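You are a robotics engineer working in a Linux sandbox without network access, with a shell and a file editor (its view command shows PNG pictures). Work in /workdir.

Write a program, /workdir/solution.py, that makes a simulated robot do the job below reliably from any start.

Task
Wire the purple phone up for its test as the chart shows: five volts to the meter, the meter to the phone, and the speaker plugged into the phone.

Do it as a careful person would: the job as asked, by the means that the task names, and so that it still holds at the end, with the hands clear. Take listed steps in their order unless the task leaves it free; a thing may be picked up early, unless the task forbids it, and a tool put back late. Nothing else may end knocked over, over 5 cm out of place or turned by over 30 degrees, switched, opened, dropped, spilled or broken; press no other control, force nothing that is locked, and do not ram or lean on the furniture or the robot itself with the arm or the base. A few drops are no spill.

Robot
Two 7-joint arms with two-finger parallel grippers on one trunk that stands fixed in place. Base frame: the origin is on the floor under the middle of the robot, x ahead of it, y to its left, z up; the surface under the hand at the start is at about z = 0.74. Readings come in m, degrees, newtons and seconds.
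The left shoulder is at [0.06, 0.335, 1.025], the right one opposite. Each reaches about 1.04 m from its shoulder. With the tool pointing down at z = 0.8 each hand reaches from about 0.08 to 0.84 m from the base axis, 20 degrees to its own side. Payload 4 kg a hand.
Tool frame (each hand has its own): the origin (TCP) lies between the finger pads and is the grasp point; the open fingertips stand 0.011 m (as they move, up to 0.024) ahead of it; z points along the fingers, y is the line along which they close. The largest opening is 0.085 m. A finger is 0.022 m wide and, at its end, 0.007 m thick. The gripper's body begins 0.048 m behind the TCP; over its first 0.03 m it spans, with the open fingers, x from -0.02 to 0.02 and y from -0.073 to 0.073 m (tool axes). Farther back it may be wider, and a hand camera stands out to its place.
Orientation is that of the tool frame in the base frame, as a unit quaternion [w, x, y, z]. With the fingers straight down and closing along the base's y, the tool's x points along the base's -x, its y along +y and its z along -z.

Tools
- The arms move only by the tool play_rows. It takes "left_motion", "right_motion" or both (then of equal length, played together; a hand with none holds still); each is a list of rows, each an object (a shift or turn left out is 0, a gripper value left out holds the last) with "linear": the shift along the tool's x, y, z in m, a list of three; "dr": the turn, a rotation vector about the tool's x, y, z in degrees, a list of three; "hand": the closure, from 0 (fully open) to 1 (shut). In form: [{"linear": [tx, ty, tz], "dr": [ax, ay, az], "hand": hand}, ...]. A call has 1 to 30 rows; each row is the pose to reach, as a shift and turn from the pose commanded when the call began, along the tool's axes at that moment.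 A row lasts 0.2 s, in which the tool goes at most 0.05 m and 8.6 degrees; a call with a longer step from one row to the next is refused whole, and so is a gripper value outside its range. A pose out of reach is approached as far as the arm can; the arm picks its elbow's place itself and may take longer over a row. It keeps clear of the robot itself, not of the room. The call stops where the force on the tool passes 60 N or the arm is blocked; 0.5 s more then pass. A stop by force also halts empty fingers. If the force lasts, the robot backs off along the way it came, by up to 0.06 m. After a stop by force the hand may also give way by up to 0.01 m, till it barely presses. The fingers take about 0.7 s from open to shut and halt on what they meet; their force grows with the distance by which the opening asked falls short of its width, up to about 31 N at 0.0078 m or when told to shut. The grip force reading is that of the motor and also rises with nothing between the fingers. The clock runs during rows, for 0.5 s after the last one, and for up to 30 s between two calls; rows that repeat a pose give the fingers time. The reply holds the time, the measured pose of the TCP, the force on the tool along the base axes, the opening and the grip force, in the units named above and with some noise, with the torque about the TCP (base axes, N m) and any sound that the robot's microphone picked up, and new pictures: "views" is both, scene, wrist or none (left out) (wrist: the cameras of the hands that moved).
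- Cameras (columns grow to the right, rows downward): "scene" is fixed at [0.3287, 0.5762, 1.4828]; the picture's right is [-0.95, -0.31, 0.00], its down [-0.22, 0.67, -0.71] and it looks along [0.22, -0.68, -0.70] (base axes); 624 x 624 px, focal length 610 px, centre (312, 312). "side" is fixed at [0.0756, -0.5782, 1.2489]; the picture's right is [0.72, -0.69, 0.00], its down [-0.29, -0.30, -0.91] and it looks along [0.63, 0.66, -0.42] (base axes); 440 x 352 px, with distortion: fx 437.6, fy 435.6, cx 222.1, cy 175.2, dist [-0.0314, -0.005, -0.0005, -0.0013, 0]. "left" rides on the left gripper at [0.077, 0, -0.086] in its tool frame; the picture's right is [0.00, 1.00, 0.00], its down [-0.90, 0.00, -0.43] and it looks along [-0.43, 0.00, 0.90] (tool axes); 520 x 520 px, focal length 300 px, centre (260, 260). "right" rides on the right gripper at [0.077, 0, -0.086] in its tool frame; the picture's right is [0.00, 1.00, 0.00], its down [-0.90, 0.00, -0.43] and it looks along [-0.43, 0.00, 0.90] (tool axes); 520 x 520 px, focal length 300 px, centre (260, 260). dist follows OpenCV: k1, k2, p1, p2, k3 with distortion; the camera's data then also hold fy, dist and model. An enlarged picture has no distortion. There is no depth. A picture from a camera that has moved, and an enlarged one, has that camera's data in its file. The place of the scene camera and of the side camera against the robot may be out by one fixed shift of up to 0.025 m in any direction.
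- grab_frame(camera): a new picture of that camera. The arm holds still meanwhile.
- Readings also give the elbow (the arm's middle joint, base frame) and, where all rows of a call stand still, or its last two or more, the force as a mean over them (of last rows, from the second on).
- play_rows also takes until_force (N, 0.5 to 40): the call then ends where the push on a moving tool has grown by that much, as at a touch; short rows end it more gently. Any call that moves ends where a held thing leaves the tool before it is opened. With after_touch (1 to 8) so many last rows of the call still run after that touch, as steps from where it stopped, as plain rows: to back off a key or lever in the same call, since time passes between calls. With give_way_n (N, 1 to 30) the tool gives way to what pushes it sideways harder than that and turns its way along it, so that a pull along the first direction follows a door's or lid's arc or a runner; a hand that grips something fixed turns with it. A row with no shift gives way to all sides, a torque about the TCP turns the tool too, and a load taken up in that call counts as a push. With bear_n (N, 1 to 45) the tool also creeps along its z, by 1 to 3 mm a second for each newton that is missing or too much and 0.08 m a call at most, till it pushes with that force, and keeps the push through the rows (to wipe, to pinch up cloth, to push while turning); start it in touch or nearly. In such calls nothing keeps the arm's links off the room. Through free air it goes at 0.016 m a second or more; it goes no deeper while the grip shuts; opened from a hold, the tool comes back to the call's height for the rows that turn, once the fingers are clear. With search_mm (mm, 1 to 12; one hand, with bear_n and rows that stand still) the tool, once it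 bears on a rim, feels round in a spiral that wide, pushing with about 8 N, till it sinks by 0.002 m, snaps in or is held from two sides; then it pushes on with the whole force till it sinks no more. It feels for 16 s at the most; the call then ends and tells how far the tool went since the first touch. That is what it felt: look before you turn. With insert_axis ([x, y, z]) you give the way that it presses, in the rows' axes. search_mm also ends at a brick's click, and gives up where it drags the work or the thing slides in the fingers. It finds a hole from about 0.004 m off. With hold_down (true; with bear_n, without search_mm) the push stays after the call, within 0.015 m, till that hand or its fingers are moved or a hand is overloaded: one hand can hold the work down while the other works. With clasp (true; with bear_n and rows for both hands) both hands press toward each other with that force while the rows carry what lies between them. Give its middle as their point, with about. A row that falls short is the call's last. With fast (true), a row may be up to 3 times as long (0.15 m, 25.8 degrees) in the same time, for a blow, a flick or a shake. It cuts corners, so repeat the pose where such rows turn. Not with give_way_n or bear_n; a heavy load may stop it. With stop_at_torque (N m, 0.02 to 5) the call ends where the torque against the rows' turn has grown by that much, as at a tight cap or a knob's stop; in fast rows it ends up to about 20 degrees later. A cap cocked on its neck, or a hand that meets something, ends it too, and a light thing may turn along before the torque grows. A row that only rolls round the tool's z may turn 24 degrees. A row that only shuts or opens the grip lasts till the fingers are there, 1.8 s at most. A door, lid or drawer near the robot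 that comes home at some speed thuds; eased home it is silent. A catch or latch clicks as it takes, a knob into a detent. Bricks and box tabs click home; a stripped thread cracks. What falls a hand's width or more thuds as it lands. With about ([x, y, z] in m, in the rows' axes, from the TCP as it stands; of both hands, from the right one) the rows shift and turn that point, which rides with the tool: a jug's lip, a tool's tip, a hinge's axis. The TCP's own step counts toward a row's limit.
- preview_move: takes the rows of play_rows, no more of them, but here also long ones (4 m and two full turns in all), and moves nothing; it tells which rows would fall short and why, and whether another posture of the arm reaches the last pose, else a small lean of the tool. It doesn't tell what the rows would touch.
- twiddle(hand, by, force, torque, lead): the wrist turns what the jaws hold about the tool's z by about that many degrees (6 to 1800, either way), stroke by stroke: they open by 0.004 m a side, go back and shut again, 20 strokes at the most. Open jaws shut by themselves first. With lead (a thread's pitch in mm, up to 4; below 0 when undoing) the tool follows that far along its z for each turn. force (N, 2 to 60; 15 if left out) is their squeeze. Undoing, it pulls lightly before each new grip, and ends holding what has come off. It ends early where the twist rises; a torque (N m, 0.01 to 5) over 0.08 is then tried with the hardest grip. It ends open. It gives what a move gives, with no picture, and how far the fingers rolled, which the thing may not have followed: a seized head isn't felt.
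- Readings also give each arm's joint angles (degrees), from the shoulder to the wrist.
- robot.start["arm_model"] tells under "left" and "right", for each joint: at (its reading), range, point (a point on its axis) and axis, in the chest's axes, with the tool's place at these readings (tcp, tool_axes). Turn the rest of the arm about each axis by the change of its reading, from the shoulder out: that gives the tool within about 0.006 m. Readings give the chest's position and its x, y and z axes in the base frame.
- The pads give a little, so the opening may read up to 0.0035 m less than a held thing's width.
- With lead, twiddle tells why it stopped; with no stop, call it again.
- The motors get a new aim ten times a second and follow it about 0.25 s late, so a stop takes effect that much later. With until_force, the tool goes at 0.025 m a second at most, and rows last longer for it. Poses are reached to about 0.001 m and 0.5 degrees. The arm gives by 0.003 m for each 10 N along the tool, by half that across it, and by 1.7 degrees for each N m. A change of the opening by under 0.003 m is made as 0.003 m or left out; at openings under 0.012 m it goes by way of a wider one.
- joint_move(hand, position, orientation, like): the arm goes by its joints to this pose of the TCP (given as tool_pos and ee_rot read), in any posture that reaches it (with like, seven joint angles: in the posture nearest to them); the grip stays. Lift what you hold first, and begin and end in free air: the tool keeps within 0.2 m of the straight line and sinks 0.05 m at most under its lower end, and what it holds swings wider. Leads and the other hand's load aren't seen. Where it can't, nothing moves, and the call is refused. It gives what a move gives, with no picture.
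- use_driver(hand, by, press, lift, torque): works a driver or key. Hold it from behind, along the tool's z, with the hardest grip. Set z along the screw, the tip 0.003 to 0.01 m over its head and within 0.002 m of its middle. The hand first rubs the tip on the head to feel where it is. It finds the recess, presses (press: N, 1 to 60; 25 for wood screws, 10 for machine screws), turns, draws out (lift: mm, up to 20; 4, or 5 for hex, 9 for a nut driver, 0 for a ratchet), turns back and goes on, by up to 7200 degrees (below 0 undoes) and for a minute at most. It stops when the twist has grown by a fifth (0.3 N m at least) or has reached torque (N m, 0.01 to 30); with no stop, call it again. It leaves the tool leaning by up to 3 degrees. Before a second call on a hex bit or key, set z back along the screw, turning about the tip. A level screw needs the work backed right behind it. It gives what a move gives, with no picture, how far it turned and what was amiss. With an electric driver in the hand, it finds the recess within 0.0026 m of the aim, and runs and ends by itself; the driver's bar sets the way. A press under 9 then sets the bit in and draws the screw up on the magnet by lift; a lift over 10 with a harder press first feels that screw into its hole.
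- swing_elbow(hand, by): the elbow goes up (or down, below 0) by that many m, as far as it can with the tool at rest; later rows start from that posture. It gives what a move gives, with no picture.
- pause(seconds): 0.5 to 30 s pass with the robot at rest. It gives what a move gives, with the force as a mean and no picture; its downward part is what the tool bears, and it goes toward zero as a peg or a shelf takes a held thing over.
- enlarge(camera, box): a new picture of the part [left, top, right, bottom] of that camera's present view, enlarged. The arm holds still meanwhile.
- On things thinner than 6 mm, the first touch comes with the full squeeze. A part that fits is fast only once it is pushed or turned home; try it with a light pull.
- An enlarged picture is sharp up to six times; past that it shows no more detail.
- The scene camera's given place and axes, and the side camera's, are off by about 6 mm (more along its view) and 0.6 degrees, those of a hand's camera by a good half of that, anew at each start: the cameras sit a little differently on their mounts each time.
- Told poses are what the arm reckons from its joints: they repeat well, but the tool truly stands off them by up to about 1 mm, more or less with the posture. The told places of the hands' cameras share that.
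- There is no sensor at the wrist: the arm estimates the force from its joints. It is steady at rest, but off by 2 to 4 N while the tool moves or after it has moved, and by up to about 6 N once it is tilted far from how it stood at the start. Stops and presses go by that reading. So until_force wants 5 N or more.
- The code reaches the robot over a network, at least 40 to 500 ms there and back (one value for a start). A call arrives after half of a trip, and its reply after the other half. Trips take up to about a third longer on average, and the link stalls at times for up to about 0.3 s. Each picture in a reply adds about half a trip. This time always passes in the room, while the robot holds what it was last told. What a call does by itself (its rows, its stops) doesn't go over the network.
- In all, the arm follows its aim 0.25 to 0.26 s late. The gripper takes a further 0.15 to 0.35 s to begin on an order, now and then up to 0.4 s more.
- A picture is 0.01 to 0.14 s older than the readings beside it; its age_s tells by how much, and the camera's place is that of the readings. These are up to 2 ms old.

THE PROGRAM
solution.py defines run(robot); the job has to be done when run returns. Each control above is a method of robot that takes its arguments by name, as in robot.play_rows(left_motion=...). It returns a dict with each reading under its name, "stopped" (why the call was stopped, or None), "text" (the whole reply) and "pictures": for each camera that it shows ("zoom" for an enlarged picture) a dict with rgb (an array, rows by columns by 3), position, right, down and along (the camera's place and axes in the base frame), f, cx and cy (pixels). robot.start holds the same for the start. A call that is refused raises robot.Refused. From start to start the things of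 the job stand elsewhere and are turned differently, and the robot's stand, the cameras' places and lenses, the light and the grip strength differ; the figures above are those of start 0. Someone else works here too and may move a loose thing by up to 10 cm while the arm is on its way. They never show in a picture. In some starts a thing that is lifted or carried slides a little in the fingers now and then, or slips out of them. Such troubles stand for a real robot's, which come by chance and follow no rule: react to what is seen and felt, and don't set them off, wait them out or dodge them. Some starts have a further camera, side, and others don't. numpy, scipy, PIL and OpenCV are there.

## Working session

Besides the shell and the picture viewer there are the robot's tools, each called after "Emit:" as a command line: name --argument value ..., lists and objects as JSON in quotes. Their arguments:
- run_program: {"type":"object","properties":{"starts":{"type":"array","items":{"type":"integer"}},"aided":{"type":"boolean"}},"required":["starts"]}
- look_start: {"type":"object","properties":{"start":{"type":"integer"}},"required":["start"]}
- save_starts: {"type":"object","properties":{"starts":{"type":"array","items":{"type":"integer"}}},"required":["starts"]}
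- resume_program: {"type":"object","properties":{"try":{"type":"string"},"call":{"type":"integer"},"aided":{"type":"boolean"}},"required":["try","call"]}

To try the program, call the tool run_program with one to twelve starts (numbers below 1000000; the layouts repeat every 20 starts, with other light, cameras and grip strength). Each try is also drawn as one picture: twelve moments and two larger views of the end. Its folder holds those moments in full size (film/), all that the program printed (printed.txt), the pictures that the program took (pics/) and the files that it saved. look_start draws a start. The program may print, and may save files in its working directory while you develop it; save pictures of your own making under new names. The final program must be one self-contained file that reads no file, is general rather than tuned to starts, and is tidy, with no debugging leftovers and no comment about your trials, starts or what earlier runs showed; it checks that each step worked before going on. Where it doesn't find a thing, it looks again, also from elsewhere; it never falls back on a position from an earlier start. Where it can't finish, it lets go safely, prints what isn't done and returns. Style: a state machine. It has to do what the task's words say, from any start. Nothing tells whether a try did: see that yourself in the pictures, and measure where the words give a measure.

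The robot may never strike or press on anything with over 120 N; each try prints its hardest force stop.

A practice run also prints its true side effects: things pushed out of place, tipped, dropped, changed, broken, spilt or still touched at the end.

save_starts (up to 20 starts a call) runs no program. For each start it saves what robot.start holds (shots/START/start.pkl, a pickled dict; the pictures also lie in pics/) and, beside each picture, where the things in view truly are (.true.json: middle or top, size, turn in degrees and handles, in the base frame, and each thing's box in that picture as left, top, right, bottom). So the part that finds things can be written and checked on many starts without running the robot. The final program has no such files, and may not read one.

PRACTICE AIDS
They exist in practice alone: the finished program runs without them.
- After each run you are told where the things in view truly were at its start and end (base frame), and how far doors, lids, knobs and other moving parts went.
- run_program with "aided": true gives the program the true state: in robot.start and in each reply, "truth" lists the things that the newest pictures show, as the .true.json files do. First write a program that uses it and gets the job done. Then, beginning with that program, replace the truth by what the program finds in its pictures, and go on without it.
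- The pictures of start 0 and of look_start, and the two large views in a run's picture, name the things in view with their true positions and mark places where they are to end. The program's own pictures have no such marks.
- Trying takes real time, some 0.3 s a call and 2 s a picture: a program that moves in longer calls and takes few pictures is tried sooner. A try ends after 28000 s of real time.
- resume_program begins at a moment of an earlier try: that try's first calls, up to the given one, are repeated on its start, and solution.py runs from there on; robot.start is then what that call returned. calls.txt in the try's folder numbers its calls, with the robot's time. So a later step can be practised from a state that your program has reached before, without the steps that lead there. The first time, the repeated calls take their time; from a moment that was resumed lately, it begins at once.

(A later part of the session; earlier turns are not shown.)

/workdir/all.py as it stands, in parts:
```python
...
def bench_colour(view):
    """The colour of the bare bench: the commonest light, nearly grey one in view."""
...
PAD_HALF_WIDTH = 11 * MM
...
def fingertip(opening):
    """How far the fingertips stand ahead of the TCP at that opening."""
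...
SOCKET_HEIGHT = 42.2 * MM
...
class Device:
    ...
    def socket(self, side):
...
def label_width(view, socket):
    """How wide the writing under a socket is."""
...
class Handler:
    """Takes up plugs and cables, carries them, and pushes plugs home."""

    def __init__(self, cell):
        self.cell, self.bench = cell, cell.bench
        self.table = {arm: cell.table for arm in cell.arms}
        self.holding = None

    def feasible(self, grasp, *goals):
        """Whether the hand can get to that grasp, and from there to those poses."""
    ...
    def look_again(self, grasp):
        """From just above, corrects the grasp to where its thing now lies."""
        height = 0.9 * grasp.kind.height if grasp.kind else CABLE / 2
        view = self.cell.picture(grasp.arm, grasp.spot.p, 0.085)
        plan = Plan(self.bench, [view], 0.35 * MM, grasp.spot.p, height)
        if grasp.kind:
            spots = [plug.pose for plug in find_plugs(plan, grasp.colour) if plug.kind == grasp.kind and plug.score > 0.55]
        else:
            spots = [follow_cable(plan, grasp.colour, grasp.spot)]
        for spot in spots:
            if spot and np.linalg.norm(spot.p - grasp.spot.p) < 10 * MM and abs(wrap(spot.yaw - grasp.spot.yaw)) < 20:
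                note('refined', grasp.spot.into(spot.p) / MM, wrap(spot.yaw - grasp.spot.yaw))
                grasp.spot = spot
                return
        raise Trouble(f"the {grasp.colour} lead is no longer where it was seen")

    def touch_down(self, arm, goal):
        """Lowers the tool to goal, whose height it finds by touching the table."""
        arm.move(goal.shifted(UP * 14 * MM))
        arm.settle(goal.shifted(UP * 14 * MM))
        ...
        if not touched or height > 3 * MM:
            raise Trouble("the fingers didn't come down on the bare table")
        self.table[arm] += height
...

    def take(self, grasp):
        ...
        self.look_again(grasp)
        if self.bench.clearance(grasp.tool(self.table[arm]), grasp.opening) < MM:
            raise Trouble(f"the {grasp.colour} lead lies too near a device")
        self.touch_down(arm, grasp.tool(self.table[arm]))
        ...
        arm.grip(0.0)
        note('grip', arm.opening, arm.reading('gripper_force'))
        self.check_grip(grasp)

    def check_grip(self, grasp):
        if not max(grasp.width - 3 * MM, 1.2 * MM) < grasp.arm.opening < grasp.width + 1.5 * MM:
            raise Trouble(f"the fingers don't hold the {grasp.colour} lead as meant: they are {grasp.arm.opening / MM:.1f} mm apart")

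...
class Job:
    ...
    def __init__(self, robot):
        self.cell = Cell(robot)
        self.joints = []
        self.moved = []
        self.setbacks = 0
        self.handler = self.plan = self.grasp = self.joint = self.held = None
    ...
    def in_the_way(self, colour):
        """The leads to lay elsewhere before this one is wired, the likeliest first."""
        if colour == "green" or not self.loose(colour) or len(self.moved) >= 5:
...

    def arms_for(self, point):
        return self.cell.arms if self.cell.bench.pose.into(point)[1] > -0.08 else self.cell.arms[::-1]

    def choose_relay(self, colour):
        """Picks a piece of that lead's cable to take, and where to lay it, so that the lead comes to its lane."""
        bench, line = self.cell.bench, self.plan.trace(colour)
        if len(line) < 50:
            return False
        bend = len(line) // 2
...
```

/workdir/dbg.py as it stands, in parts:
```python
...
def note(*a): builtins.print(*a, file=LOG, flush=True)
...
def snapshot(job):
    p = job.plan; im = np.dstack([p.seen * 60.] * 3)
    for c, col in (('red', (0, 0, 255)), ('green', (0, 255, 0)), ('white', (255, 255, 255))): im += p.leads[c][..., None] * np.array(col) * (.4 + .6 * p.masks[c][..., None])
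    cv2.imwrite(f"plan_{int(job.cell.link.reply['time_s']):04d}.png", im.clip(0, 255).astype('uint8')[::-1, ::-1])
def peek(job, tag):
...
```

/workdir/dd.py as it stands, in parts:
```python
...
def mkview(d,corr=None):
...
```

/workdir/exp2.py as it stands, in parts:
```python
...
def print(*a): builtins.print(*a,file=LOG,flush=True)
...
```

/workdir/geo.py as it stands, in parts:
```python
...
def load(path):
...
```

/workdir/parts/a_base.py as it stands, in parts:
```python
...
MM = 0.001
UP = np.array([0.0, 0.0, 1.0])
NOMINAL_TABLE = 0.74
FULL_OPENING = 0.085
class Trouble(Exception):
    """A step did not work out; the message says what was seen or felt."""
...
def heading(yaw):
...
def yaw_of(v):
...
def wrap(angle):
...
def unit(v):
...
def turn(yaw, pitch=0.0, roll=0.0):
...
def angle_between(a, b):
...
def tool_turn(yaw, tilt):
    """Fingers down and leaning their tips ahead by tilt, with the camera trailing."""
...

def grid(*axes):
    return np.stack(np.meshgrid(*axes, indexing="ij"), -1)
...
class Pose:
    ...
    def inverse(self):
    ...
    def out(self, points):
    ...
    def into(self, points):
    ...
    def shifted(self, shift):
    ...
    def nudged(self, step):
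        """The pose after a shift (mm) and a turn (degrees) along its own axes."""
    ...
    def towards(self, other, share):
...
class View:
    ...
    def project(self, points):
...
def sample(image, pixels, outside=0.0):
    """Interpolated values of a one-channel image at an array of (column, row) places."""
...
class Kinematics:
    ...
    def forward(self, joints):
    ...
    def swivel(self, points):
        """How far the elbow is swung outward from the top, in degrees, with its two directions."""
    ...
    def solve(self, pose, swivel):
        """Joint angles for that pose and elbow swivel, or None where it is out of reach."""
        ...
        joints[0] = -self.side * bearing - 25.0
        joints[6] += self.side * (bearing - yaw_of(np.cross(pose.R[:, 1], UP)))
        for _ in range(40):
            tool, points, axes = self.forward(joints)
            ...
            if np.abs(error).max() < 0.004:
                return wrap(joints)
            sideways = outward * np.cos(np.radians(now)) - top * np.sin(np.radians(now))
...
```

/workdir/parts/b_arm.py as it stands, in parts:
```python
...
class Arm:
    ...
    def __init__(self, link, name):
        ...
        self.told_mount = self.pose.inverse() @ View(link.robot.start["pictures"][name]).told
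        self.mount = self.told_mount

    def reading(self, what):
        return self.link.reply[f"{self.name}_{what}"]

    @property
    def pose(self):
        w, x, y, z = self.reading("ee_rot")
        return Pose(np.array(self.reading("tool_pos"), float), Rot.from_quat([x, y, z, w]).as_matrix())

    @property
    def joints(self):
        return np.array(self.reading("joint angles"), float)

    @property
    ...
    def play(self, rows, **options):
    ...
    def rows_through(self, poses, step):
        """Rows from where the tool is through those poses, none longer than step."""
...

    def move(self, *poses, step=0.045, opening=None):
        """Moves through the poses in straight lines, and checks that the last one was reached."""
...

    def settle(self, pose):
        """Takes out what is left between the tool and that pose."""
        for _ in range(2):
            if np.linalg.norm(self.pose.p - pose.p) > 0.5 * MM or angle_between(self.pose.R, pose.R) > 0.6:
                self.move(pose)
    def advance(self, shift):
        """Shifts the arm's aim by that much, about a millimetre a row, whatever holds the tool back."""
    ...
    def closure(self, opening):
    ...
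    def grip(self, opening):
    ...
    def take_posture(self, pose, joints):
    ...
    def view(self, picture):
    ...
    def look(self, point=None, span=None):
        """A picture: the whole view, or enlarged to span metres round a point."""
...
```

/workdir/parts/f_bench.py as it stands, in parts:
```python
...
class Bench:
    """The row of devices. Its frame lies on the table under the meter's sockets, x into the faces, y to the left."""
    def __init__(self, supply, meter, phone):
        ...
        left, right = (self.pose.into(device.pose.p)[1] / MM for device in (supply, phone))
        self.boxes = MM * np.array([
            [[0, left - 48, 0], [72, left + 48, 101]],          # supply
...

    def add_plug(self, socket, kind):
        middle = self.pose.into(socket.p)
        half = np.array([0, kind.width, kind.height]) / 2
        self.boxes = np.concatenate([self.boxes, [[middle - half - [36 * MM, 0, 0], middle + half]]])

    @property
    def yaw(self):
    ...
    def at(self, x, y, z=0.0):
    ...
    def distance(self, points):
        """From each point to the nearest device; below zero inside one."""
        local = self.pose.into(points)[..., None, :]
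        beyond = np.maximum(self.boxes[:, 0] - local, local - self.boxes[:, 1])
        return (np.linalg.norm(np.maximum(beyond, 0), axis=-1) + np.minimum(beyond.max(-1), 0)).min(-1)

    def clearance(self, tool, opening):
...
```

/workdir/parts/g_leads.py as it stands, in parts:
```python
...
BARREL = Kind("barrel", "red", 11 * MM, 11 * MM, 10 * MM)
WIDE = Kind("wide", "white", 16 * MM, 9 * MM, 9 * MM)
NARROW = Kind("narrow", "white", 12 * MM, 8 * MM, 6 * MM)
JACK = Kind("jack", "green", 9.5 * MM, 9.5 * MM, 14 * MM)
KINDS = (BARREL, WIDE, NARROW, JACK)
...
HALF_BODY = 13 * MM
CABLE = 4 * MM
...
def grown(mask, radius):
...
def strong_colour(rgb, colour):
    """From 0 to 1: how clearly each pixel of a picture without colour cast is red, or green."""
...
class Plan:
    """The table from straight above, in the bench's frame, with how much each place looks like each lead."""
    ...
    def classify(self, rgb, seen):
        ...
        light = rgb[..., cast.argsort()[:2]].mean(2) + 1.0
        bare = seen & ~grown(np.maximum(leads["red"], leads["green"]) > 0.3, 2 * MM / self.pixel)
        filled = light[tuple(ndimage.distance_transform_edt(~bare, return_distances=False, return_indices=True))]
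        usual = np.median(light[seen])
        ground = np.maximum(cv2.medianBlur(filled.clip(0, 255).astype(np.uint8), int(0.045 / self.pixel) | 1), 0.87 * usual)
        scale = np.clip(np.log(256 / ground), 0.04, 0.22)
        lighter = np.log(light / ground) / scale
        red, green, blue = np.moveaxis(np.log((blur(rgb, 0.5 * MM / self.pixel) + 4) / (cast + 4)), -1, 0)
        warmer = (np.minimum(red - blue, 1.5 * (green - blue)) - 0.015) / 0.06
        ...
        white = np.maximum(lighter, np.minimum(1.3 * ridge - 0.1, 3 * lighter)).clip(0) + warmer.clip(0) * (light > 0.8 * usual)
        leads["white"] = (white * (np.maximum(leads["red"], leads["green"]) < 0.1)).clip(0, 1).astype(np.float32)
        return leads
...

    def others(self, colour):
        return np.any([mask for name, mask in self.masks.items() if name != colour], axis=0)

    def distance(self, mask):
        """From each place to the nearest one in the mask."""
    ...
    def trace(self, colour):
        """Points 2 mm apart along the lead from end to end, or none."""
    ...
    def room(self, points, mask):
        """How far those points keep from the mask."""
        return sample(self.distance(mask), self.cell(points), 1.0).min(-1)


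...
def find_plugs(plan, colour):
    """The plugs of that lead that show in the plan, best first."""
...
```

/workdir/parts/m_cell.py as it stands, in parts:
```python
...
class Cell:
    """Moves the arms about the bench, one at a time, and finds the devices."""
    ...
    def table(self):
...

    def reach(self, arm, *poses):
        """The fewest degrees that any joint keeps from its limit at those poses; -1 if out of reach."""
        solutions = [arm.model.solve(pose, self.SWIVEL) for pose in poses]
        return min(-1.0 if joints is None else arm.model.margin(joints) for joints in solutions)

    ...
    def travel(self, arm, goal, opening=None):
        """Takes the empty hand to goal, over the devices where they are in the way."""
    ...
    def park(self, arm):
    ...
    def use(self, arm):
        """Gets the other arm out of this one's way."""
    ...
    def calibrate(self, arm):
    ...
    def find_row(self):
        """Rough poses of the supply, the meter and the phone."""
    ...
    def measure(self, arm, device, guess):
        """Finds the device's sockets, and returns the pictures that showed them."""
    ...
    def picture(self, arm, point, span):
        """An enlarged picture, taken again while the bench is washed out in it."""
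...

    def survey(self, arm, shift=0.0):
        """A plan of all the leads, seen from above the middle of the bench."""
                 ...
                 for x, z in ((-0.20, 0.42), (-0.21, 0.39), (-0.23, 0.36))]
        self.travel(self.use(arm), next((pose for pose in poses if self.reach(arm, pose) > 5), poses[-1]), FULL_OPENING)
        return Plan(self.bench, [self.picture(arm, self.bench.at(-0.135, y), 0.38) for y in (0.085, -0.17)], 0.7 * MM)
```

View /workdir/v/a.png

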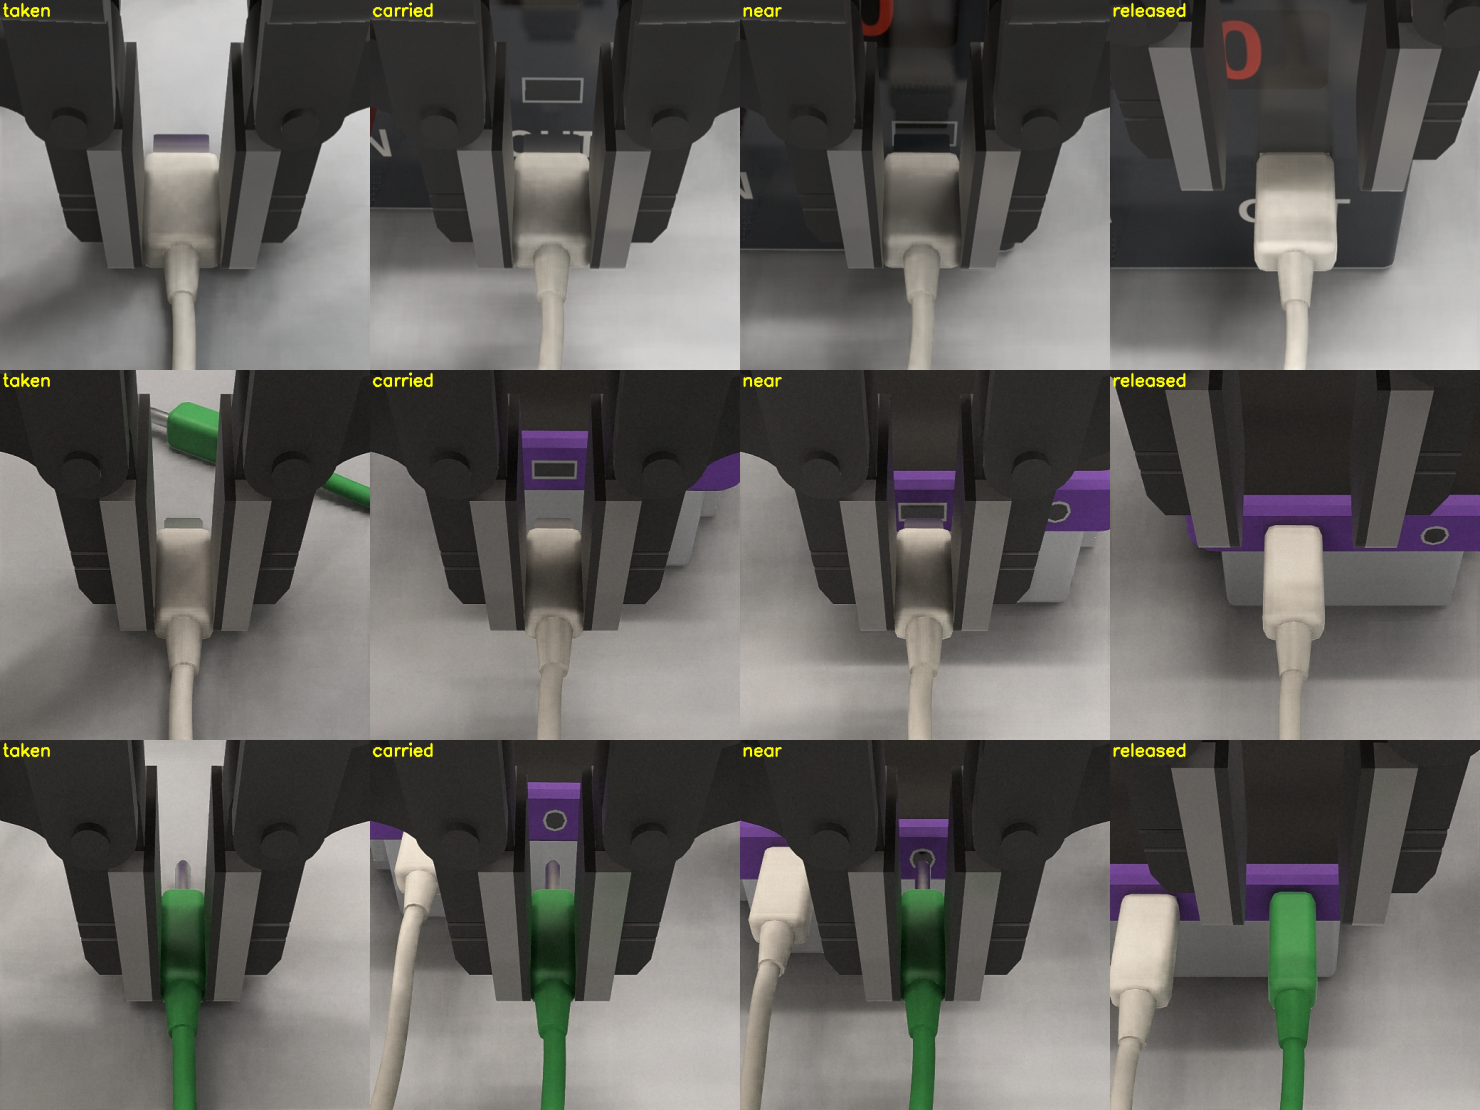

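```bash
cd /workdir && cp -r parts parts_v1 && python3 - <<'E'
def sub(f,a,b,n=1):
    s=open(f).read(); assert a in s,(f,a); open(f,'w').write(s.replace(a,b,n))
# kinematics: the last joint doesn't wrap
sub('parts/a_base.py','''        joints[6] += self.side * (bearing - yaw_of(np.cross(pose.R[:, 1], UP)))
''','''        joints[6] += self.side * (bearing - tool_yaw(pose))
''')
sub('parts/a_base.py','return wrap(joints)','return np.r_[wrap(joints[:6]), joints[6]]')
sub('parts/a_base.py','''def grid(''','''def tool_yaw(pose):
    return yaw_of(np.cross(pose.R[:, 1], UP))


def grid(''')
sub('parts/b_arm.py','''        self.mount = self.told_mount
''','''        self.mount = self.told_mount
        self.table = NOMINAL_TABLE
''')
s=open('parts/b_arm.py').read()
i=s.index('    def move(self'); j=s.index('    def settle(self')
s=s[:i]+'''    def near(self, pose, distance, angle):
        return np.linalg.norm(self.pose.p - pose.p) < distance and angle_between(self.pose.R, pose.R) < angle

    def move(self, *poses, step=0.045, opening=None, **options):
        """Moves through the poses in straight lines, and checks that the last one was reached."""
        rows = self.rows_through(poses, step)
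        if len(rows) > 30:
            stages = [[pose] for pose in poses] if len(poses) > 1 else [[self.pose.towards(poses[0], 0.5)], poses]
            for stage in stages:
                self.move(*stage, step=step, opening=opening, **options)
            return
        if opening is not None:
            rows[0]["hand"] = self.closure(opening)
        reply = self.play(rows, **options)
        if reply["stopped"]:
            raise Trouble(f"the {self.name} arm {reply['stopped']}")
        if not self.near(poses[-1], 6 * MM, 3):
            note('short', poses[-1].into(self.pose.p) / MM, angle_between(self.pose.R, poses[-1].R), self.force, self.joints)
            raise Trouble(f"the {self.name} arm fell short of its aim")

'''+s[j:]
s=s.replace("if np.linalg.norm(self.pose.p - pose.p) > 0.5 * MM or angle_between(self.pose.R, pose.R) > 0.6:","if not self.near(pose, 0.5 * MM, 0.6):")
open('parts/b_arm.py','w').write(s)
sub('parts/g_leads.py','''        bare = seen & ~grown(np.maximum(leads["red"], leads["green"]) > 0.3, 2 * MM / self.pixel)
        filled = light[tuple(ndimage.distance_transform_edt(~bare, return_distances=False, return_indices=True))]
        usual = np.median(light[seen])
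''','''        usual = np.median(light[seen])
        coloured = np.maximum(leads["red"], leads["green"])
        bare = seen & ~grown((coloured > 0.3) | (light < 0.6 * usual), 2 * MM / self.pixel)
        filled = light[tuple(ndimage.distance_transform_edt(~bare, return_distances=False, return_indices=True))]
''')
sub('parts/g_leads.py','(np.maximum(leads["red"], leads["green"]) < 0.1)','(coloured < 0.1)')
sub('parts/g_leads.py','''    def others(self, colour):
        return np.any([mask for name, mask in self.masks.items() if name != colour], axis=0)
''','''    def others(self, *colours):
        return np.any([mask & (name not in colours) for name, mask in self.masks.items()], axis=0)
''')
sub('parts/g_leads.py','''        """How far those points keep from the mask."""
        return sample(self.distance(mask), self.cell(points), 1.0).min(-1)
''','''        """How far each of those points keeps from the mask."""
        return sample(self.distance(mask), self.cell(points), 1.0)
''')
open('parts/g_leads.py','a').write('''

def front_offset(view, plug, kind):
    """How far ahead of its supposed place the front of a plug shows against a device's face, or None."""
    along = np.arange(-8, 24, 0.2) * MM
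    across = np.outer((-1, 1), kind.width / 2 - np.array([1.6, 2.2, 2.8]) * MM).ravel()
    pixels = view.project(plug.out(grid(along, across, [kind.height / 2])[:, :, 0]))
    cast = bench_colour(view)
    rgb = np.dstack([sample(view.rgb[..., k], pixels) for k in range(3)]) / cast
    if kind.colour == "white":
        likeness = np.clip((rgb[..., 1] - 0.25) / 0.3, 0, 1) * (rgb[..., 2] < 1.1 * rgb[..., 1])
    else:
        likeness = strong_colour(rgb * 400, kind.colour)
    profile, reach = likeness.mean(1), 12
    falls = np.convolve(profile, np.r_[-np.ones(reach), np.ones(reach)] / reach, "valid")
    return along[falls.argmax() + reach] - HALF_BODY if falls.max() > 0.35 else None
''')
sub('parts/f_bench.py','''    def add_plug(self, socket, kind):
        middle = self.pose.into(socket.p)
        half = np.array([0, kind.width, kind.height]) / 2
        self.boxes = np.concatenate([self.boxes, [[middle - half - [36 * MM, 0, 0], middle + half]]])

''','''    @property
    def boxes(self):
        """The devices, and the plugs that stand out from them."""
        plugs = [self.pose.into(joint.socket.p) + np.array([[-72 * MM, -joint.kind.width, -joint.kind.height],
                                                            [0.0, joint.kind.width, joint.kind.height]]) / 2
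                 for joint in self.joints if joint.made]
        return np.array([*self.devices, *plugs])

''')
sub('parts/f_bench.py','        self.boxes = MM * np.array([','        self.joints = []\n        self.speaker = Pose(self.at(0.0, (right - 129) * MM), facing)\n        self.devices = MM * np.array([')
sub('parts/f_bench.py','''        local = self.pose.into(points)[..., None, :]
        beyond = np.maximum(self.boxes[:, 0] - local, local - self.boxes[:, 1])
''','''        local, boxes = self.pose.into(points)[..., None, :], self.boxes
        beyond = np.maximum(boxes[:, 0] - local, local - boxes[:, 1])
''')
E
cat > parts/j_course.py <<'E'


# ---------------------------------------------------------------- the leads as the chart has them

@dataclass(eq=False)
class Joint:
    """One plug-and-socket connection of the chart."""
    name: str
    kind: Kind
    socket: Pose
    made: bool = False
    slides: int = 0


class Lead:
    """A lead with the joints at its two ends, the left one first."""

    LENGTH = 0.325

    def __init__(self, bench, left, right):
        self.bench, self.joints, self.colour = bench, [left, right], left.kind.colour
        self.ys = np.array([bench.pose.into(joint.socket.p)[1] for joint in self.joints])
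        self.relays = 0

    @property
    def free(self):
        """For each end, whether it is still to be plugged in."""
        return np.array([not joint.made for joint in self.joints])

    def outside_loop(self, points):
        """How far those points lie outside the loop in which the lead stands out from its sockets once it is wired."""
        x, y, _ = np.moveaxis(self.bench.pose.into(points), -1, 0)
        radius = np.ptp(self.ys) / 2
        return np.hypot(np.minimum(x + (self.LENGTH - np.pi * radius) / 2, 0), y - self.ys.mean()) - radius

    def course(self, depth, shift):
        """Points 2 mm apart along the lead laid as a U, its free ends depth before their sockets and shift to the left."""
        (left_x, right_x), (left_y, right_y) = -depth * self.free, self.ys + shift * self.free
        radius = (left_y - right_y) / 2
        bend_x = (left_x + right_x + np.pi * radius - self.LENGTH) / 2
        along = np.arange(0, self.LENGTH, 2 * MM) - (left_x - bend_x)
        angle = np.clip(along / radius, 0, np.pi)
        x = bend_x - radius * np.sin(angle) + np.abs(along - angle * radius)
        y = (left_y + right_y) / 2 + radius * np.cos(angle)
        return self.bench.pose.out(np.column_stack([x, y, np.zeros_like(x)]))

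    def seen(self, plan):
        """The lead's line in the plan, from its left end to its right one."""
        line = plan.trace(self.colour)
        if len(line) < 3:
            return line
        if self.free.all():
            backward = np.cross(line[:-1] - line[0], np.diff(line, axis=0))[:, 2].sum() < 0
        else:
            fixed = self.free.argmin()
            backward = np.linalg.norm(line[[0, -1]] - self.joints[fixed].socket.p, axis=1).argmin() != fixed
        return line[::-1] if backward else line

    def plug_ends(self, line):
        """The stretches of such a line that its free plugs take up."""
        return np.concatenate([end for end, free in zip((line[:14], line[-14:]), self.free) if free])


def line_pose(line, index, way):
    """The pose at that point of a line, heading along it (way 1) or back (way -1)."""
    return Pose(line[index], turn(yaw_of(way * (line[index + 4] - line[index - 4]))))
E
cat > parts/k_grasp.py <<'E'


# ---------------------------------------------------------------- where to take hold

HOVER = 50 * MM


@dataclass
class Grasp:
    """A way to take a plug or a piece of cable that lies along spot's x axis, its underside level above the table."""
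    arm: Arm
    colour: str
    spot: Pose
    tilt: float
    kind: Kind = None
    level: float = 0.0

    @property
    def width(self):
        return self.kind.width if self.kind else CABLE

    @property
    def opening(self):
        return self.width + (9 * MM if self.kind else 11 * MM)

    @property
    def holds(self):
        return max(self.width - 3 * MM, 1.2 * MM) < self.arm.opening < self.width + 1.5 * MM

    def tool(self, lift=0.0):
        """The tool's pose with the pads' rear corners that far above the thing's underside."""
        facing = tool_turn(self.spot.yaw, self.tilt)
        corner = self.spot.p - heading(self.spot.yaw) * (HALF_BODY + 0.5 * MM if self.kind else PAD_HALF_WIDTH)
        corner[2] = self.arm.table + self.level + lift
        return Pose(corner - facing @ [PAD_HALF_WIDTH, 0.0, fingertip(self.width)], facing)

    def strip(self, across):
        return self.spot.out(grid(np.arange(-15, 12, 2) * MM, np.ravel(across), [0.0]).reshape(-1, 3))

    def room(self, plan, wired):
        """How far the fingers keep from the leads on the table, and the closed fingertips from the wired ones."""
        others = plan.others(self.colour, *(lead.colour for lead in wired))
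        fingers = self.strip(np.outer((-1, 1), self.opening / 2 + np.linspace(0, 8 * MM, 5)))
        gap = self.strip(np.linspace(-0.5, 0.5, 11) * self.opening)
        return min(plan.room(fingers, others | plan.masks[self.colour]).min(), plan.room(gap, others).min(),
                   *(lead.outside_loop(self.strip([-9 * MM, 9 * MM])).min() for lead in wired))

    def in_hand(self):
        """The plug in the tool frame, once the pads have centred and squared it."""
        middle = np.r_[self.spot.p[:2], self.arm.table + self.level + self.kind.height / 2]
        return Pose(self.arm.pose.into(middle) * [1, 0, 1], tool_turn(0, self.tilt).T)


def follow_cable(plan, colour, spot):
    """The pose of the piece of cable that lies at about that spot, or None."""
    local = spot.into(plan.points[plan.masks[colour]])[:, :2]
    local = local[(np.abs(local) < 11 * MM).all(1)]
    for reach in (8 * MM, 4 * MM, 3 * MM):
        if len(local) * plan.pixel ** 2 < 40 * MM ** 2 or np.ptp(local[:, 0]) < 18 * MM:
            return None
        curve = np.polyfit(local[:, 0], local[:, 1], 2)
        local = local[np.abs(np.polyval(curve, local[:, 0]) - local[:, 1]) < reach]
    return spot.nudged([0, np.polyval(curve, [-9 * MM, 0, 9 * MM]).mean() / MM, 0, 0, 0, np.degrees(np.arctan(curve[1]))])
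E
cat > parts/n_hand.py <<'E'


# ---------------------------------------------------------------- handling

class Handler:
    """Takes up plugs and cables, carries them, and pushes plugs home."""

    HARDEST_PUSH = 46.0

    def __init__(self, cell):
        self.cell, self.bench = cell, cell.bench
        self.back = -heading(self.bench.yaw)
        self.holding = None

    def ease(self, grasp, goal):
        """The joints' margin in degrees on the way from that grasp to goal; below zero if the hand can't go there."""
        way = [grasp.tool(lift) for lift in (0.0, 0.025, HOVER, 0.08, 0.12)]
        if any(self.bench.clearance(pose, grasp.opening) < 2.5 * MM for pose in way):
            return -1.0
        return self.cell.reach(grasp.arm, way[0], grasp.tool(self.cell.SAFE_HEIGHT), way[0].towards(goal, 0.5), goal) - 6.0

    def look_again(self, grasp):
        """From just above, corrects the grasp to where its thing now lies."""
        height = 0.9 * grasp.kind.height if grasp.kind else CABLE / 2
        for _ in range(2):
            plan = Plan(self.bench, [self.cell.picture(grasp.arm, grasp.spot.p, 0.085)], 0.35 * MM, grasp.spot.p, height)
            if grasp.kind:
                spots = [plug.pose for plug in find_plugs(plan, grasp.colour) if plug.kind == grasp.kind and plug.score > 0.55]
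            else:
                spots = [follow_cable(plan, grasp.colour, grasp.spot)]
            for spot in spots:
                if spot and np.linalg.norm(spot.p - grasp.spot.p) < 10 * MM and abs(wrap(spot.yaw - grasp.spot.yaw)) < 25:
                    note('refined', (grasp.spot.into(spot.p) / MM).round(1), round(wrap(spot.yaw - grasp.spot.yaw)))
                    grasp.spot = spot
                    return
        raise Trouble(f"the {grasp.colour} lead isn't where it was seen")

    def touch_down(self, grasp):
        """Lowers the open fingers round the thing, and finds the table's height by touching it."""
        arm = grasp.arm
        arm.move(grasp.tool(17 * MM))
        arm.settle(grasp.tool(17 * MM))
        if arm.opening < grasp.opening - 3 * MM:
            arm.grip(grasp.opening)
        rows = arm.rows_through([grasp.tool(4 * MM)], 4 * MM)
        rows += arm.rows_through([grasp.tool(4 * MM), grasp.tool(-9 * MM)], MM)[-14:]
        touched = arm.play(rows, until_force=7)["stopped"]
        height = arm.pose.p[2] - grasp.tool().p[2]
        note('touch', round(height / MM, 2), bool(touched), arm.force)
        if not touched or height > 2.5 * MM:
            raise Trouble("the fingers didn't come down on the bare table")
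        arm.table += height
        arm.move(grasp.tool(0.7 * MM))

    def shut_on(self, grasp):
        self.holding = grasp
        grasp.arm.grip(0.0)
        note('grip', grasp.arm.opening, grasp.arm.reading('gripper_force'))
        self.check_grip(grasp)

    def check_grip(self, grasp):
        if not grasp.holds:
            raise Trouble(f"the fingers don't hold the {grasp.colour} lead as meant: they are {grasp.arm.opening / MM:.1f} mm apart")

    def take(self, grasp, wired):
        """Takes hold; beside a wired lead the fingers go down shut, and push it aside as they open."""
        arm = self.cell.use(grasp.arm)
        self.cell.travel(arm, grasp.tool(HOVER), grasp.opening)
        self.look_again(grasp)
        if self.bench.clearance(grasp.tool(), grasp.opening) < MM:
            raise Trouble(f"the {grasp.colour} lead lies too near a device")
        if any(lead.outside_loop(grasp.strip([0.0])).min() < grasp.opening / 2 + 14 * MM for lead in wired):
            arm.grip(2 * MM)
        self.touch_down(grasp)
        self.shut_on(grasp)

    def let_go(self, arm):
        arm.grip(max(arm.opening + 6 * MM, 13 * MM))
        self.holding = None
        arm.move(arm.pose.nudged([0, 0, -30, 0, 0, 0]), step=0.015)

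    def lay(self, grasp, way):
        """Takes the held cable along that way, stopping if it catches, and lets it go at the end."""
        grasp.arm.move(*way, step=0.02, until_force=14)
        self.check_grip(grasp)
        self.let_go(grasp.arm)

    def put_down(self, grasp, place=None):
        """Lays what is held on the table: at place, or else where it is, clear of the devices."""
        arm = grasp.arm
        if arm.pose.p[2] > grasp.tool(15 * MM).p[2]:
            clear = arm.pose.shifted(self.back * np.clip(self.bench.pose.into(arm.pose.p)[0] + 0.08, 0.0, 0.07))
            above = clear if place is None else Pose(np.r_[place[:2], clear.p[2]], clear.R)
            arm.move(clear, above, step=0.015)
            down = above.shifted(UP * (grasp.tool(2 * MM).p[2] - above.p[2]))
            arm.play(arm.rows_through([down], 0.008), until_force=7)
        self.let_go(arm)

    @staticmethod
    def before(socket, grasp, held, gap):
        """The tool's pose with the plug's tip that far before the socket, whose height goes by the touched table."""
        middle = socket.out([-(HALF_BODY + grasp.kind.tip + gap), 0.0, 0.0])
        return Pose(np.r_[middle[:2], grasp.arm.table + SOCKET_HEIGHT], socket.R) @ held.inverse()

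    def bring(self, grasp, held, socket, run_up):
        """Carries the plug to just before its socket, and returns how far it has slid in the fingers, if that shows."""
        arm, start = grasp.arm, grasp.arm.pose
        staging = self.before(socket, grasp, held, run_up).shifted(UP * 0.02)
        away = self.back * np.clip(self.bench.pose.into(grasp.spot.p)[0] + 0.06, 0.0, 0.04)
        arm.move(start.shifted(UP * 0.012), start.shifted(away + UP * (staging.p[2] - start.p[2])), staging,
                 self.before(socket, grasp, held, 0.02), self.before(socket, grasp, held, 7 * MM), step=0.02)
        self.check_grip(grasp)
        return self.offset(arm, arm.pose @ held, grasp.kind)

    def offset(self, arm, plug, kind):
        return front_offset(arm.look(plug.out([4 * MM, 0, 4 * MM]), 0.075), plug, kind)

    def push(self, grasp, held, socket):
        """Pushes along the socket's axis and takes the load off again; returns whether it snapped, and the tip's depth."""
        arm, axis, tip = grasp.arm, socket.R[:, 0], grasp.kind.tip
        start, unloaded, asked = arm.pose, arm.force, 0.0
        while True:
            reply = arm.advance(3 * MM * axis)
            asked += 3 * MM
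            force = (unloaded - arm.force) @ axis
            depth = socket.into((arm.pose @ held).out([HALF_BODY + tip, 0, 0]))[0]
            snapped = "snap" in reply["text"]
            note('   push', round(asked / MM), round(force, 1), (socket.into((arm.pose @ held).out([HALF_BODY + tip, 0, 0])) / MM).round(1), snapped)
            limit = self.HARDEST_PUSH if depth > 1.5 * MM else 18.0
            if snapped or reply["stopped"] or force > limit or depth > tip + 2.5 * MM or asked > 0.04:
                break
        if not reply["stopped"]:
            if snapped:
                arm.advance(1.5 * MM * axis)
                asked += 1.5 * MM
            snapped |= "snap" in arm.advance(((arm.pose.p - start.p) @ axis - asked - 0.5 * MM) * axis)["text"]
        note('   rest', (socket.into((arm.pose @ held).out([HALF_BODY, 0, 0])) / MM).round(1), (socket.R.T @ (arm.force - unloaded)).round(1))
        return snapped, depth

    def plug_in(self, grasp, held, socket):
        """Pushes the plug in, trying beside the aim while the tip meets the face; returns whether it snapped."""
        arm = grasp.arm
        for side, up in ((0, 0), (0, 2.5), (0, -2.5), (2.5, 0), (-2.5, 0)):
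            ready = self.before(socket, grasp, held, 3 * MM).shifted(socket.R @ [0, side * MM, up * MM])
            arm.move(ready, step=0.01)
            arm.settle(ready)
            snapped, depth = self.push(grasp, held, socket)
            self.check_grip(grasp)
            if snapped or depth > 1.5 * MM:
                return snapped
            arm.advance(self.back * (depth + 4 * MM))
        raise Trouble(f"the {grasp.kind.name} plug didn't find its socket")

    def at_socket(self, arm, joint, gap=0.0):
        """The grasp for the plug where it sits in its socket, its body that far short of the face."""
        spot = Pose(np.r_[joint.socket.out([-HALF_BODY - gap, 0, 0])[:2], arm.table + SOCKET_HEIGHT], joint.socket.R)
        return Grasp(arm, joint.kind.colour, spot, 10, joint.kind, SOCKET_HEIGHT - joint.kind.height / 2)

    def gap_at(self, arm, joint):
        """How far the plug's body shows short of the face, or None where no plug shows there."""
        offset = self.offset(arm, self.at_socket(arm, joint).spot, joint.kind)
        note('   gap', joint.kind.name, offset and round(-offset / MM, 1))
        return None if offset is None else -offset

    def push_again(self, arm, joint, gap):
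        """Takes hold of a plug that sits in its socket and pushes it home; returns whether it snapped."""
        grasp = self.at_socket(arm, joint, gap)
        self.cell.travel(arm, grasp.tool(0.03), grasp.opening - 3 * MM)
        arm.move(grasp.tool(0.7 * MM), step=0.008, until_force=10)
        arm.grip(0.0)
        snapped = grasp.holds and self.push(grasp, grasp.in_hand(), joint.socket)[0]
        arm.grip(grasp.opening - 3 * MM)
        self.let_go(arm)
        return snapped
E
cat > parts/o_plan.py <<'E'


# ---------------------------------------------------------------- choosing the next step

class Planner:
    """Chooses, from one plan of the table, which plug to take or which lead to lay elsewhere first."""

    def __init__(self, handler, leads, plan):
        self.handler, self.bench, self.leads, self.plan = handler, handler.bench, leads, plan
        self.wired = [lead for lead in leads if not lead.free.any()]
        self.lines = {lead: lead.seen(plan) for lead in leads if lead.free.any()}

    def covered(self, lead, by):
        """The length over which the lead runs under the other one."""
        return sample(self.plan.masks[by.colour].astype(float), self.plan.cell(self.lines[lead])).sum() * 2 * MM

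    def best_course(self, lead):
        """Where to lay the lead so that it has the most room, and that room."""
        others = self.plan.others(lead.colour, *(other.colour for other in self.wired))
        earlier = self.leads[:self.leads.index(lead)]
        depths = (0.07, 0.09, 0.11) if lead.free.all() else (0.10, 0.12, 0.14, 0.16, 0.18)
        shifts = np.arange(-0.03, 0.065 if lead.free.all() else 0.035, 0.01)
        courses = np.array([lead.course(depth, shift) for depth in depths for shift in shifts])
        costs = [0.04 * abs(depth - 0.09) + 0.05 * abs(shift) for depth in depths for shift in shifts]
        rooms = np.minimum(self.plan.room(courses, others), 0.022)
        plugs = np.array([min(lead.plug_ends(room).min(), *(other.outside_loop(lead.plug_ends(course)).min() - 0.008 for other in earlier), 1.0)
                          for course, room in zip(courses, rooms)])
        best = (plugs + rooms.min(1) + rooms.mean(1) - costs).argmax()
        return courses[best], min(plugs[best], rooms[best].min())

    def in_the_way(self, lead):
        """The leads to lay elsewhere before this one is wired, the likeliest first."""
        for later in self.leads[self.leads.index(lead) + 1:]:
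            if not lead.free.all() or len(self.lines[later]) < 50 or lead.relays + later.relays >= 4:
                continue
            under, over = self.covered(lead, later), self.covered(later, lead)
            blocked = lead.outside_loop(later.plug_ends(self.lines[later])).min() < 0.016
            note('way', lead.colour, later.colour, round(under / MM, 1), round(over / MM, 1), blocked)
            if blocked or under > max(over, 1.5 * MM):
                pair = [lead, later] if over > max(under, 1.5 * MM) else [later, lead]
                return sorted(pair, key=lambda one: (self.best_course(one)[1] < 6 * MM) + one.relays * 0.6)
        return []

    def relay(self, lead):
        """A grasp on the lead's cable and the way for the hand that brings the lead to its best course, or None."""
        line, course = self.lines[lead], self.best_course(lead)[0]
        if lead.free.all():
            places = [(index, index * len(course) // len(line)) for index in range(26, len(line) - 26, 3)]
            places.sort(key=lambda place: abs(place[0] - len(line) / 2))
        else:
            places = [(index, index) if lead.free[0] else (-1 - index, -1 - index) for index in range(29, min(len(line) - 26, 85), 3)]
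        for index, target in places:
            options = []
            for way, tilt, arm in itertools.product((1, -1), (0, 20), self.handler.cell.arms):
                grasp = Grasp(arm, lead.colour, line_pose(line, index, way), tilt)
                goal = Grasp(arm, lead.colour, line_pose(course, target, way), tilt).tool(2 * MM)
                if grasp.room(self.plan, self.wired) > 2.5 * MM:
                    options.append((min(self.handler.ease(grasp, goal), 25) - 0.2 * tilt, grasp, goal))
            ease, grasp, goal = max(options, key=lambda option: option[0], default=(-1, None, None))
            if ease > 0:
                note('relay', lead.colour, index, len(line), grasp.arm.name, grasp.tilt, round(ease), *((self.bench.pose.into(p.p)[:2] / MM).round() for p in (grasp.spot, goal)), round(tool_yaw(grasp.tool())), round(tool_yaw(goal)))
                trail = unit((lead.plug_ends(course).mean(0) - goal.p) * [1, 1, 0])
                return grasp, self.way(lead, grasp, goal, trail, 2 * MM * (len(course) - abs(target)))
        return None

    def way(self, lead, grasp, goal, trail, tether):
        """Out from the devices, up, across, and down with the plugs trailing toward their sockets."""
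        start = grasp.tool()
        lift, trail = (0.10, 0.05 * trail) if lead.free.all() else (0.025, 0.03 * trail)
        away = self.handler.back * np.clip(self.bench.pose.into(lead.plug_ends(self.lines[lead]))[:, 0].max() + 0.04, 0.0, 0.06)
        if not lead.free.all():
            anchor = lead.joints[lead.free.argmin()].socket.p
            while np.linalg.norm(away) > MM and np.linalg.norm(start.p + away - anchor) > 0.9 * tether:
                away = away / 2
        return [start.shifted(away + UP * 0.2 * lift), start.shifted(away + UP * lift), goal.shifted(trail + UP * lift),
                goal.shifted(0.7 * trail + UP * 0.45 * lift), goal.shifted(0.2 * trail + UP * 0.12 * lift), goal]

    def plug(self, lead):
        """A grasp on one of the lead's plugs that can be brought to its socket, with that joint, or None."""
        line = self.lines[lead]
        plugs = [plug for plug in find_plugs(self.plan, lead.colour) if plug.score > 0.55]
        note('plugs', [(p.kind.name, round(p.score, 2), (self.bench.pose.into(p.pose.p)[:2] / MM).round(), round(wrap(p.pose.yaw - self.bench.yaw))) for p in plugs])
        pairs = [(joint, plug) for joint in lead.joints for plug in plugs if plug.kind == joint.kind and not joint.made]
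        if lead.joints[0].kind == lead.joints[1].kind:
            pairs = [(joint, plug) for joint, plug in pairs[::-1] if not lead.free.all()
                     or joint is lead.joints[np.linalg.norm(line[[0, -1]] - plug.pose.p, axis=1).argmin()]]
        for tilt, (joint, plug) in itertools.product((10, 18), pairs):
            for arm in self.handler.cell.arms_for(joint.socket.p):
                grasp = Grasp(arm, lead.colour, plug.pose, tilt, plug.kind)
                goal = joint.socket @ plug.pose.inverse() @ grasp.tool()
                note('  try', joint.name, arm.name, tilt, round(grasp.room(self.plan, self.wired) / MM, 1), round(self.handler.ease(grasp, goal)))
                if grasp.room(self.plan, self.wired) > 1.5 * MM and self.handler.ease(grasp, goal) > 0:
                    return grasp, joint
        return None

    def free_place(self, joint):
        """A place on the table before that socket with room to lay its plug down."""
        places = np.array([joint.socket.out([x, y, 0.0]) for x in (-0.08, -0.10) for y in (0.0, -0.015, 0.015, -0.03, 0.03)])
        rooms = [self.plan.room(places, self.plan.others(joint.kind.colour, *(lead.colour for lead in self.wired))),
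                 *(lead.outside_loop(places) for lead in self.wired)]
        return places[np.minimum(np.min(rooms, axis=0), 0.028).argmax()]
E
cat > parts/p_job.py <<'E'


# ---------------------------------------------------------------- the job

class Job:
    """The state machine: each state is a method that returns the next one."""

    MAX_SETBACKS = 25
    MAX_MISSES = 9
    MAX_RELAYS = 8

    def __init__(self, robot):
        self.cell = Cell(robot)
        self.leads = []
        self.setbacks = self.misses = 0
        self.handler = self.planner = self.lead = self.joint = self.grasp = self.held = self.way = None

    def run(self):
        state = self.prepare
        while state:
            note('---', state.__name__, self.cell.link.reply['time_s'])
            try:
                state = state()
            except Trouble as trouble:
                print(f"Setback: {trouble}.")
                note('SETBACK', trouble)
                self.setbacks += 1
                self.misses += 1
                state = self.recover if self.setbacks <= self.MAX_SETBACKS + 3 else self.report

    def prepare(self):
        for arm in self.cell.arms:
            self.cell.take_posture(arm, Pose(np.array([0.40, arm.model.side * 0.18, 1.05]), tool_turn(0, 20)))
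            self.cell.calibrate(arm)
        return self.find_sockets

    def find_sockets(self):
        cell = self.cell
        supply, meter, phone = cell.find_row()
        cell.measure(cell.use(cell.right), cell.phone, phone)
        views = cell.measure(cell.use(cell.left), cell.supply, supply)
        cell.measure(cell.left, cell.meter, meter)
        note('heights', [round(d.pose.p[2] / MM, 1) for d in (cell.supply, cell.meter, cell.phone)])
        five_volts = min((1, -1), key=lambda side: sum(label_width(view, cell.supply.socket(side)) for view in views))
        bench = cell.bench = Bench(cell.supply, cell.meter, cell.phone)
        bench.joints = [Joint("red lead to the supply's 5 V", BARREL, cell.supply.socket(five_volts)),
                        Joint("red lead to the meter's IN", BARREL, cell.meter.socket(1)),
                        Joint("white lead to the meter's OUT", WIDE, cell.meter.socket(-1)),
                        Joint("white lead to the phone's USB", NARROW, cell.phone.socket(1)),
                        Joint("speaker's lead to the phone's jack", JACK, cell.phone.socket(-1))]
        ends = bench.joints + [Joint("speaker's own end", JACK, bench.speaker, made=True)]
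        self.leads = [Lead(bench, left, right) for left, right in zip(ends[::2], ends[1::2])]
        for arm in cell.arms:
            arm.table = bench.pose.p[2]
        self.handler, self.misses = Handler(cell), 0
        return self.survey

    def survey(self):
        """Looks at the table, from elsewhere after each miss, and chooses the next step."""
        lead = next((lead for lead in self.leads if lead.free.any()), None)
        if lead is None:
            return self.inspect
        arm = self.cell.arms_for(lead.joints[0].socket.p)[self.misses // 2 % 2]
        self.planner = Planner(self.handler, self.leads, self.cell.survey(arm, (0.0, 0.05, -0.05)[self.misses % 3]))
        snapshot(self)
        shake_up = [lead] if self.misses % 3 == 2 else []
        if any(self.choose_relay(one) for one in self.planner.in_the_way(lead) + shake_up):
            return self.relay
        choice = self.planner.plug(lead)
        if choice:
            self.lead, (self.grasp, self.joint) = lead, choice
            return self.pick
        if any(self.choose_relay(one) for one in sorted(self.planner.lines, key=lambda one: one.relays // 2)):
            return self.relay
        raise Trouble(f"no way to take the {lead.colour} lead was seen")

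    def choose_relay(self, lead):
        choice = lead.relays < self.MAX_RELAYS and self.planner.relay(lead)
        if choice:
            self.lead, self.joint, (self.grasp, self.way) = lead, None, choice
        return bool(choice)

    def relay(self):
        self.handler.take(self.grasp, self.planner.wired)
        self.lead.relays += 1
        self.handler.lay(self.grasp, self.way)
        return self.survey

    def pick(self):
        self.handler.take(self.grasp, self.planner.wired)
        self.held = self.grasp.in_hand()
        peek(self, 'taken')
        return self.carry

    def carry(self):
        slid = self.handler.bring(self.grasp, self.held, self.joint.socket, 0.10 if self.lead.free.all() else 0.035)
        note('slid', slid and round(slid / MM, 1))
        peek(self, 'carried')
        if slid is None or abs(slid) > 2 * MM:
            self.joint.slides += 1
            if self.joint.slides % 3:
                raise Trouble(f"the {self.grasp.kind.name} plug doesn't sit in the fingers as it was taken")
        return self.insert

    def insert(self):
        arm = self.grasp.arm
        snapped = self.handler.plug_in(self.grasp, self.held, self.joint.socket)
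        peek(self, 'pressed')
        self.handler.let_go(arm)
        peek(self, 'released')
        self.confirm(arm, self.joint, snapped)
        self.misses = 0
        return self.survey

    def confirm(self, arm, joint, snapped):
        """Counts the joint as made if its plug has snapped in and shows at the face; else pushes it again first."""
        joint.made = False
        for attempt in range(3):
            gap = self.handler.gap_at(arm, joint)
            if gap is not None and gap < (3.5 * MM if snapped else 1.5 * MM) and (snapped or attempt):
                joint.made = True
                return
            if attempt < 2:
                snapped |= self.handler.push_again(arm, joint, np.clip(gap or 0.0, 0.0, joint.kind.tip))
        raise Trouble(f"the {joint.name} isn't home")

    def inspect(self):
        for joint in self.cell.bench.joints:
            arm = self.cell.use(self.cell.arms_for(joint.socket.p)[0])
            self.cell.travel(arm, self.handler.at_socket(arm, joint).tool(0.03), 0.03)
            self.confirm(arm, joint, True)
        return self.finish

    def recover(self):
        """Lays down what is held and frees the hands; then goes on, or gives up."""
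        if self.handler:
            grasp, self.handler.holding = self.handler.holding, None
            if grasp and grasp.arm.opening > 1.2 * MM:
                self.handler.put_down(grasp, self.joint and self.planner.free_place(self.joint))
            for arm in self.cell.arms:
                if arm.opening < 0.02 and arm.reading("gripper_force") > 5:
                    self.handler.let_go(arm)
        if self.setbacks > self.MAX_SETBACKS or self.misses > self.MAX_MISSES:
            return self.finish
        return self.survey if self.handler else self.prepare

    def finish(self):
        for arm in self.cell.arms:
            self.cell.park(arm)
        return self.report

    def report(self):
        undone = [joint.name for joint in self.cell.bench.joints if not joint.made] if self.handler else ["any of the wiring"]
        print("Not done: " + "; ".join(undone) + "." if undone else "All five plugs are home.")


def run(robot):
    Job(robot).run()
E
python3 - <<'E'
def sub(f,a,b,n=1):
    s=open(f).read(); assert a in s,(f,a); open(f,'w').write(s.replace(a,b,n))
f='/workdir/parts/m_cell.py'
sub(f,'''    def reach(self, arm, *poses):
        """The fewest degrees that any joint keeps from its limit at those poses; -1 if out of reach."""
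        solutions = [arm.model.solve(pose, self.SWIVEL) for pose in poses]
''','''    def arms_for(self, point):
        """Both arms, the one on that point's side first."""
        return self.arms if self.bench.pose.into(point)[1] > -0.08 else self.arms[::-1]

    def reach(self, arm, *poses):
        """The fewest degrees that any joint keeps from its limit at those poses; -1 if out of reach."""
        solutions = [arm.model.solve(pose, self.SWIVEL) if abs(tool_yaw(pose)) < 160 else None for pose in poses]
''')
sub(f,'''        self.travel(self.use(arm), next((pose for pose in poses if self.reach(arm, pose) > 5), poses[-1]), FULL_OPENING)
''','''        pose = next((pose for pose in poses if self.reach(arm, pose) > 5), poses[-1])
        self.travel(self.use(arm), pose, FULL_OPENING)
        if abs(arm.model.swivel(arm.model.forward(arm.joints)[1])[0] - self.SWIVEL) > 20:
            note('swivel', arm.model.swivel(arm.model.forward(arm.joints)[1])[0])
            self.take_posture(arm, pose)
''')
sub(f,'def survey(self, arm, shift=0.0)','def survey(self, arm, shift)')
f='/workdir/dbg.py'
sub(f,"p = job.plan;","p = job.planner.plan;")
sub(f,"    cv2.imwrite(f\"plan_","    for l in job.planner.lines: cv2.polylines(im, [p.cell(job.planner.best_course(l)[0]).round().astype('int32')], False, (255, 160, 0), 1)\n    cv2.imwrite(f\"plan_")
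open(f,'a').write('''
_Plan = Plan.__init__
def _init(self, bench, views, pixel, around=None, height=4.5 * MM):
    DATA.append(dict(tag='plan', views=[dict(rgb=v.rgb.astype(np.uint8), told=(v.pose.p, v.pose.R), f=v.f, centre=v.centre) for v in views], pixel=pixel, around=around, height=height, bench=(bench.pose.p, bench.pose.R, bench.boxes), joints=[(j.socket.p, j.made) for j in bench.joints]))
    _Plan(self, bench, views, pixel, around, height)
Plan.__init__ = _init
Job.MAX_SETBACKS = 6
''')
E
cat > t_front.py <<'E'
from dd import *
import sys
K={k.name:k for k in KINDS}
for f in sorted(glob.glob(f'runs/{sys.argv[1]}/data3.pkl')):
    o=[]
    for d in pickle.load(open(f,'rb')):
        if d['tag'] in sys.argv[2:]:
            r=front_offset(mkview(d),Pose(*d['plug']),K[d['kind']]); o.append(f"{d['kind'][0]}{d['tag'][0]}:{r if r is None else round(r/MM,1)}")
    print(f[5:-10],*o)
E
python3 t_front.py '015*' near pressed released carried; ./mk.sh dbg.py
```

```text
015_start60 bc:0.4 bn:0.0 bp:None br:None bc:-0.2 bn:-0.6 bp:-0.2 br:-1.0 wc:6.6 wn:0.4 wp:-0.2 wr:-1.4 nc:None nn:0.2 np:-0.6 nr:-0.8 jc:0.4 jn:0.8 jp:1.2 jr:-1.0
015_start65 bc:0.4 bn:0.0 bp:None br:None bc:0.2 bn:-0.4 bp:-0.4 br:-2.0 nc:None nn:-0.8 np:-1.0 nr:-1.0 wc:0.2 wn:-0.4 wp:None wr:-0.2
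015_start68
```

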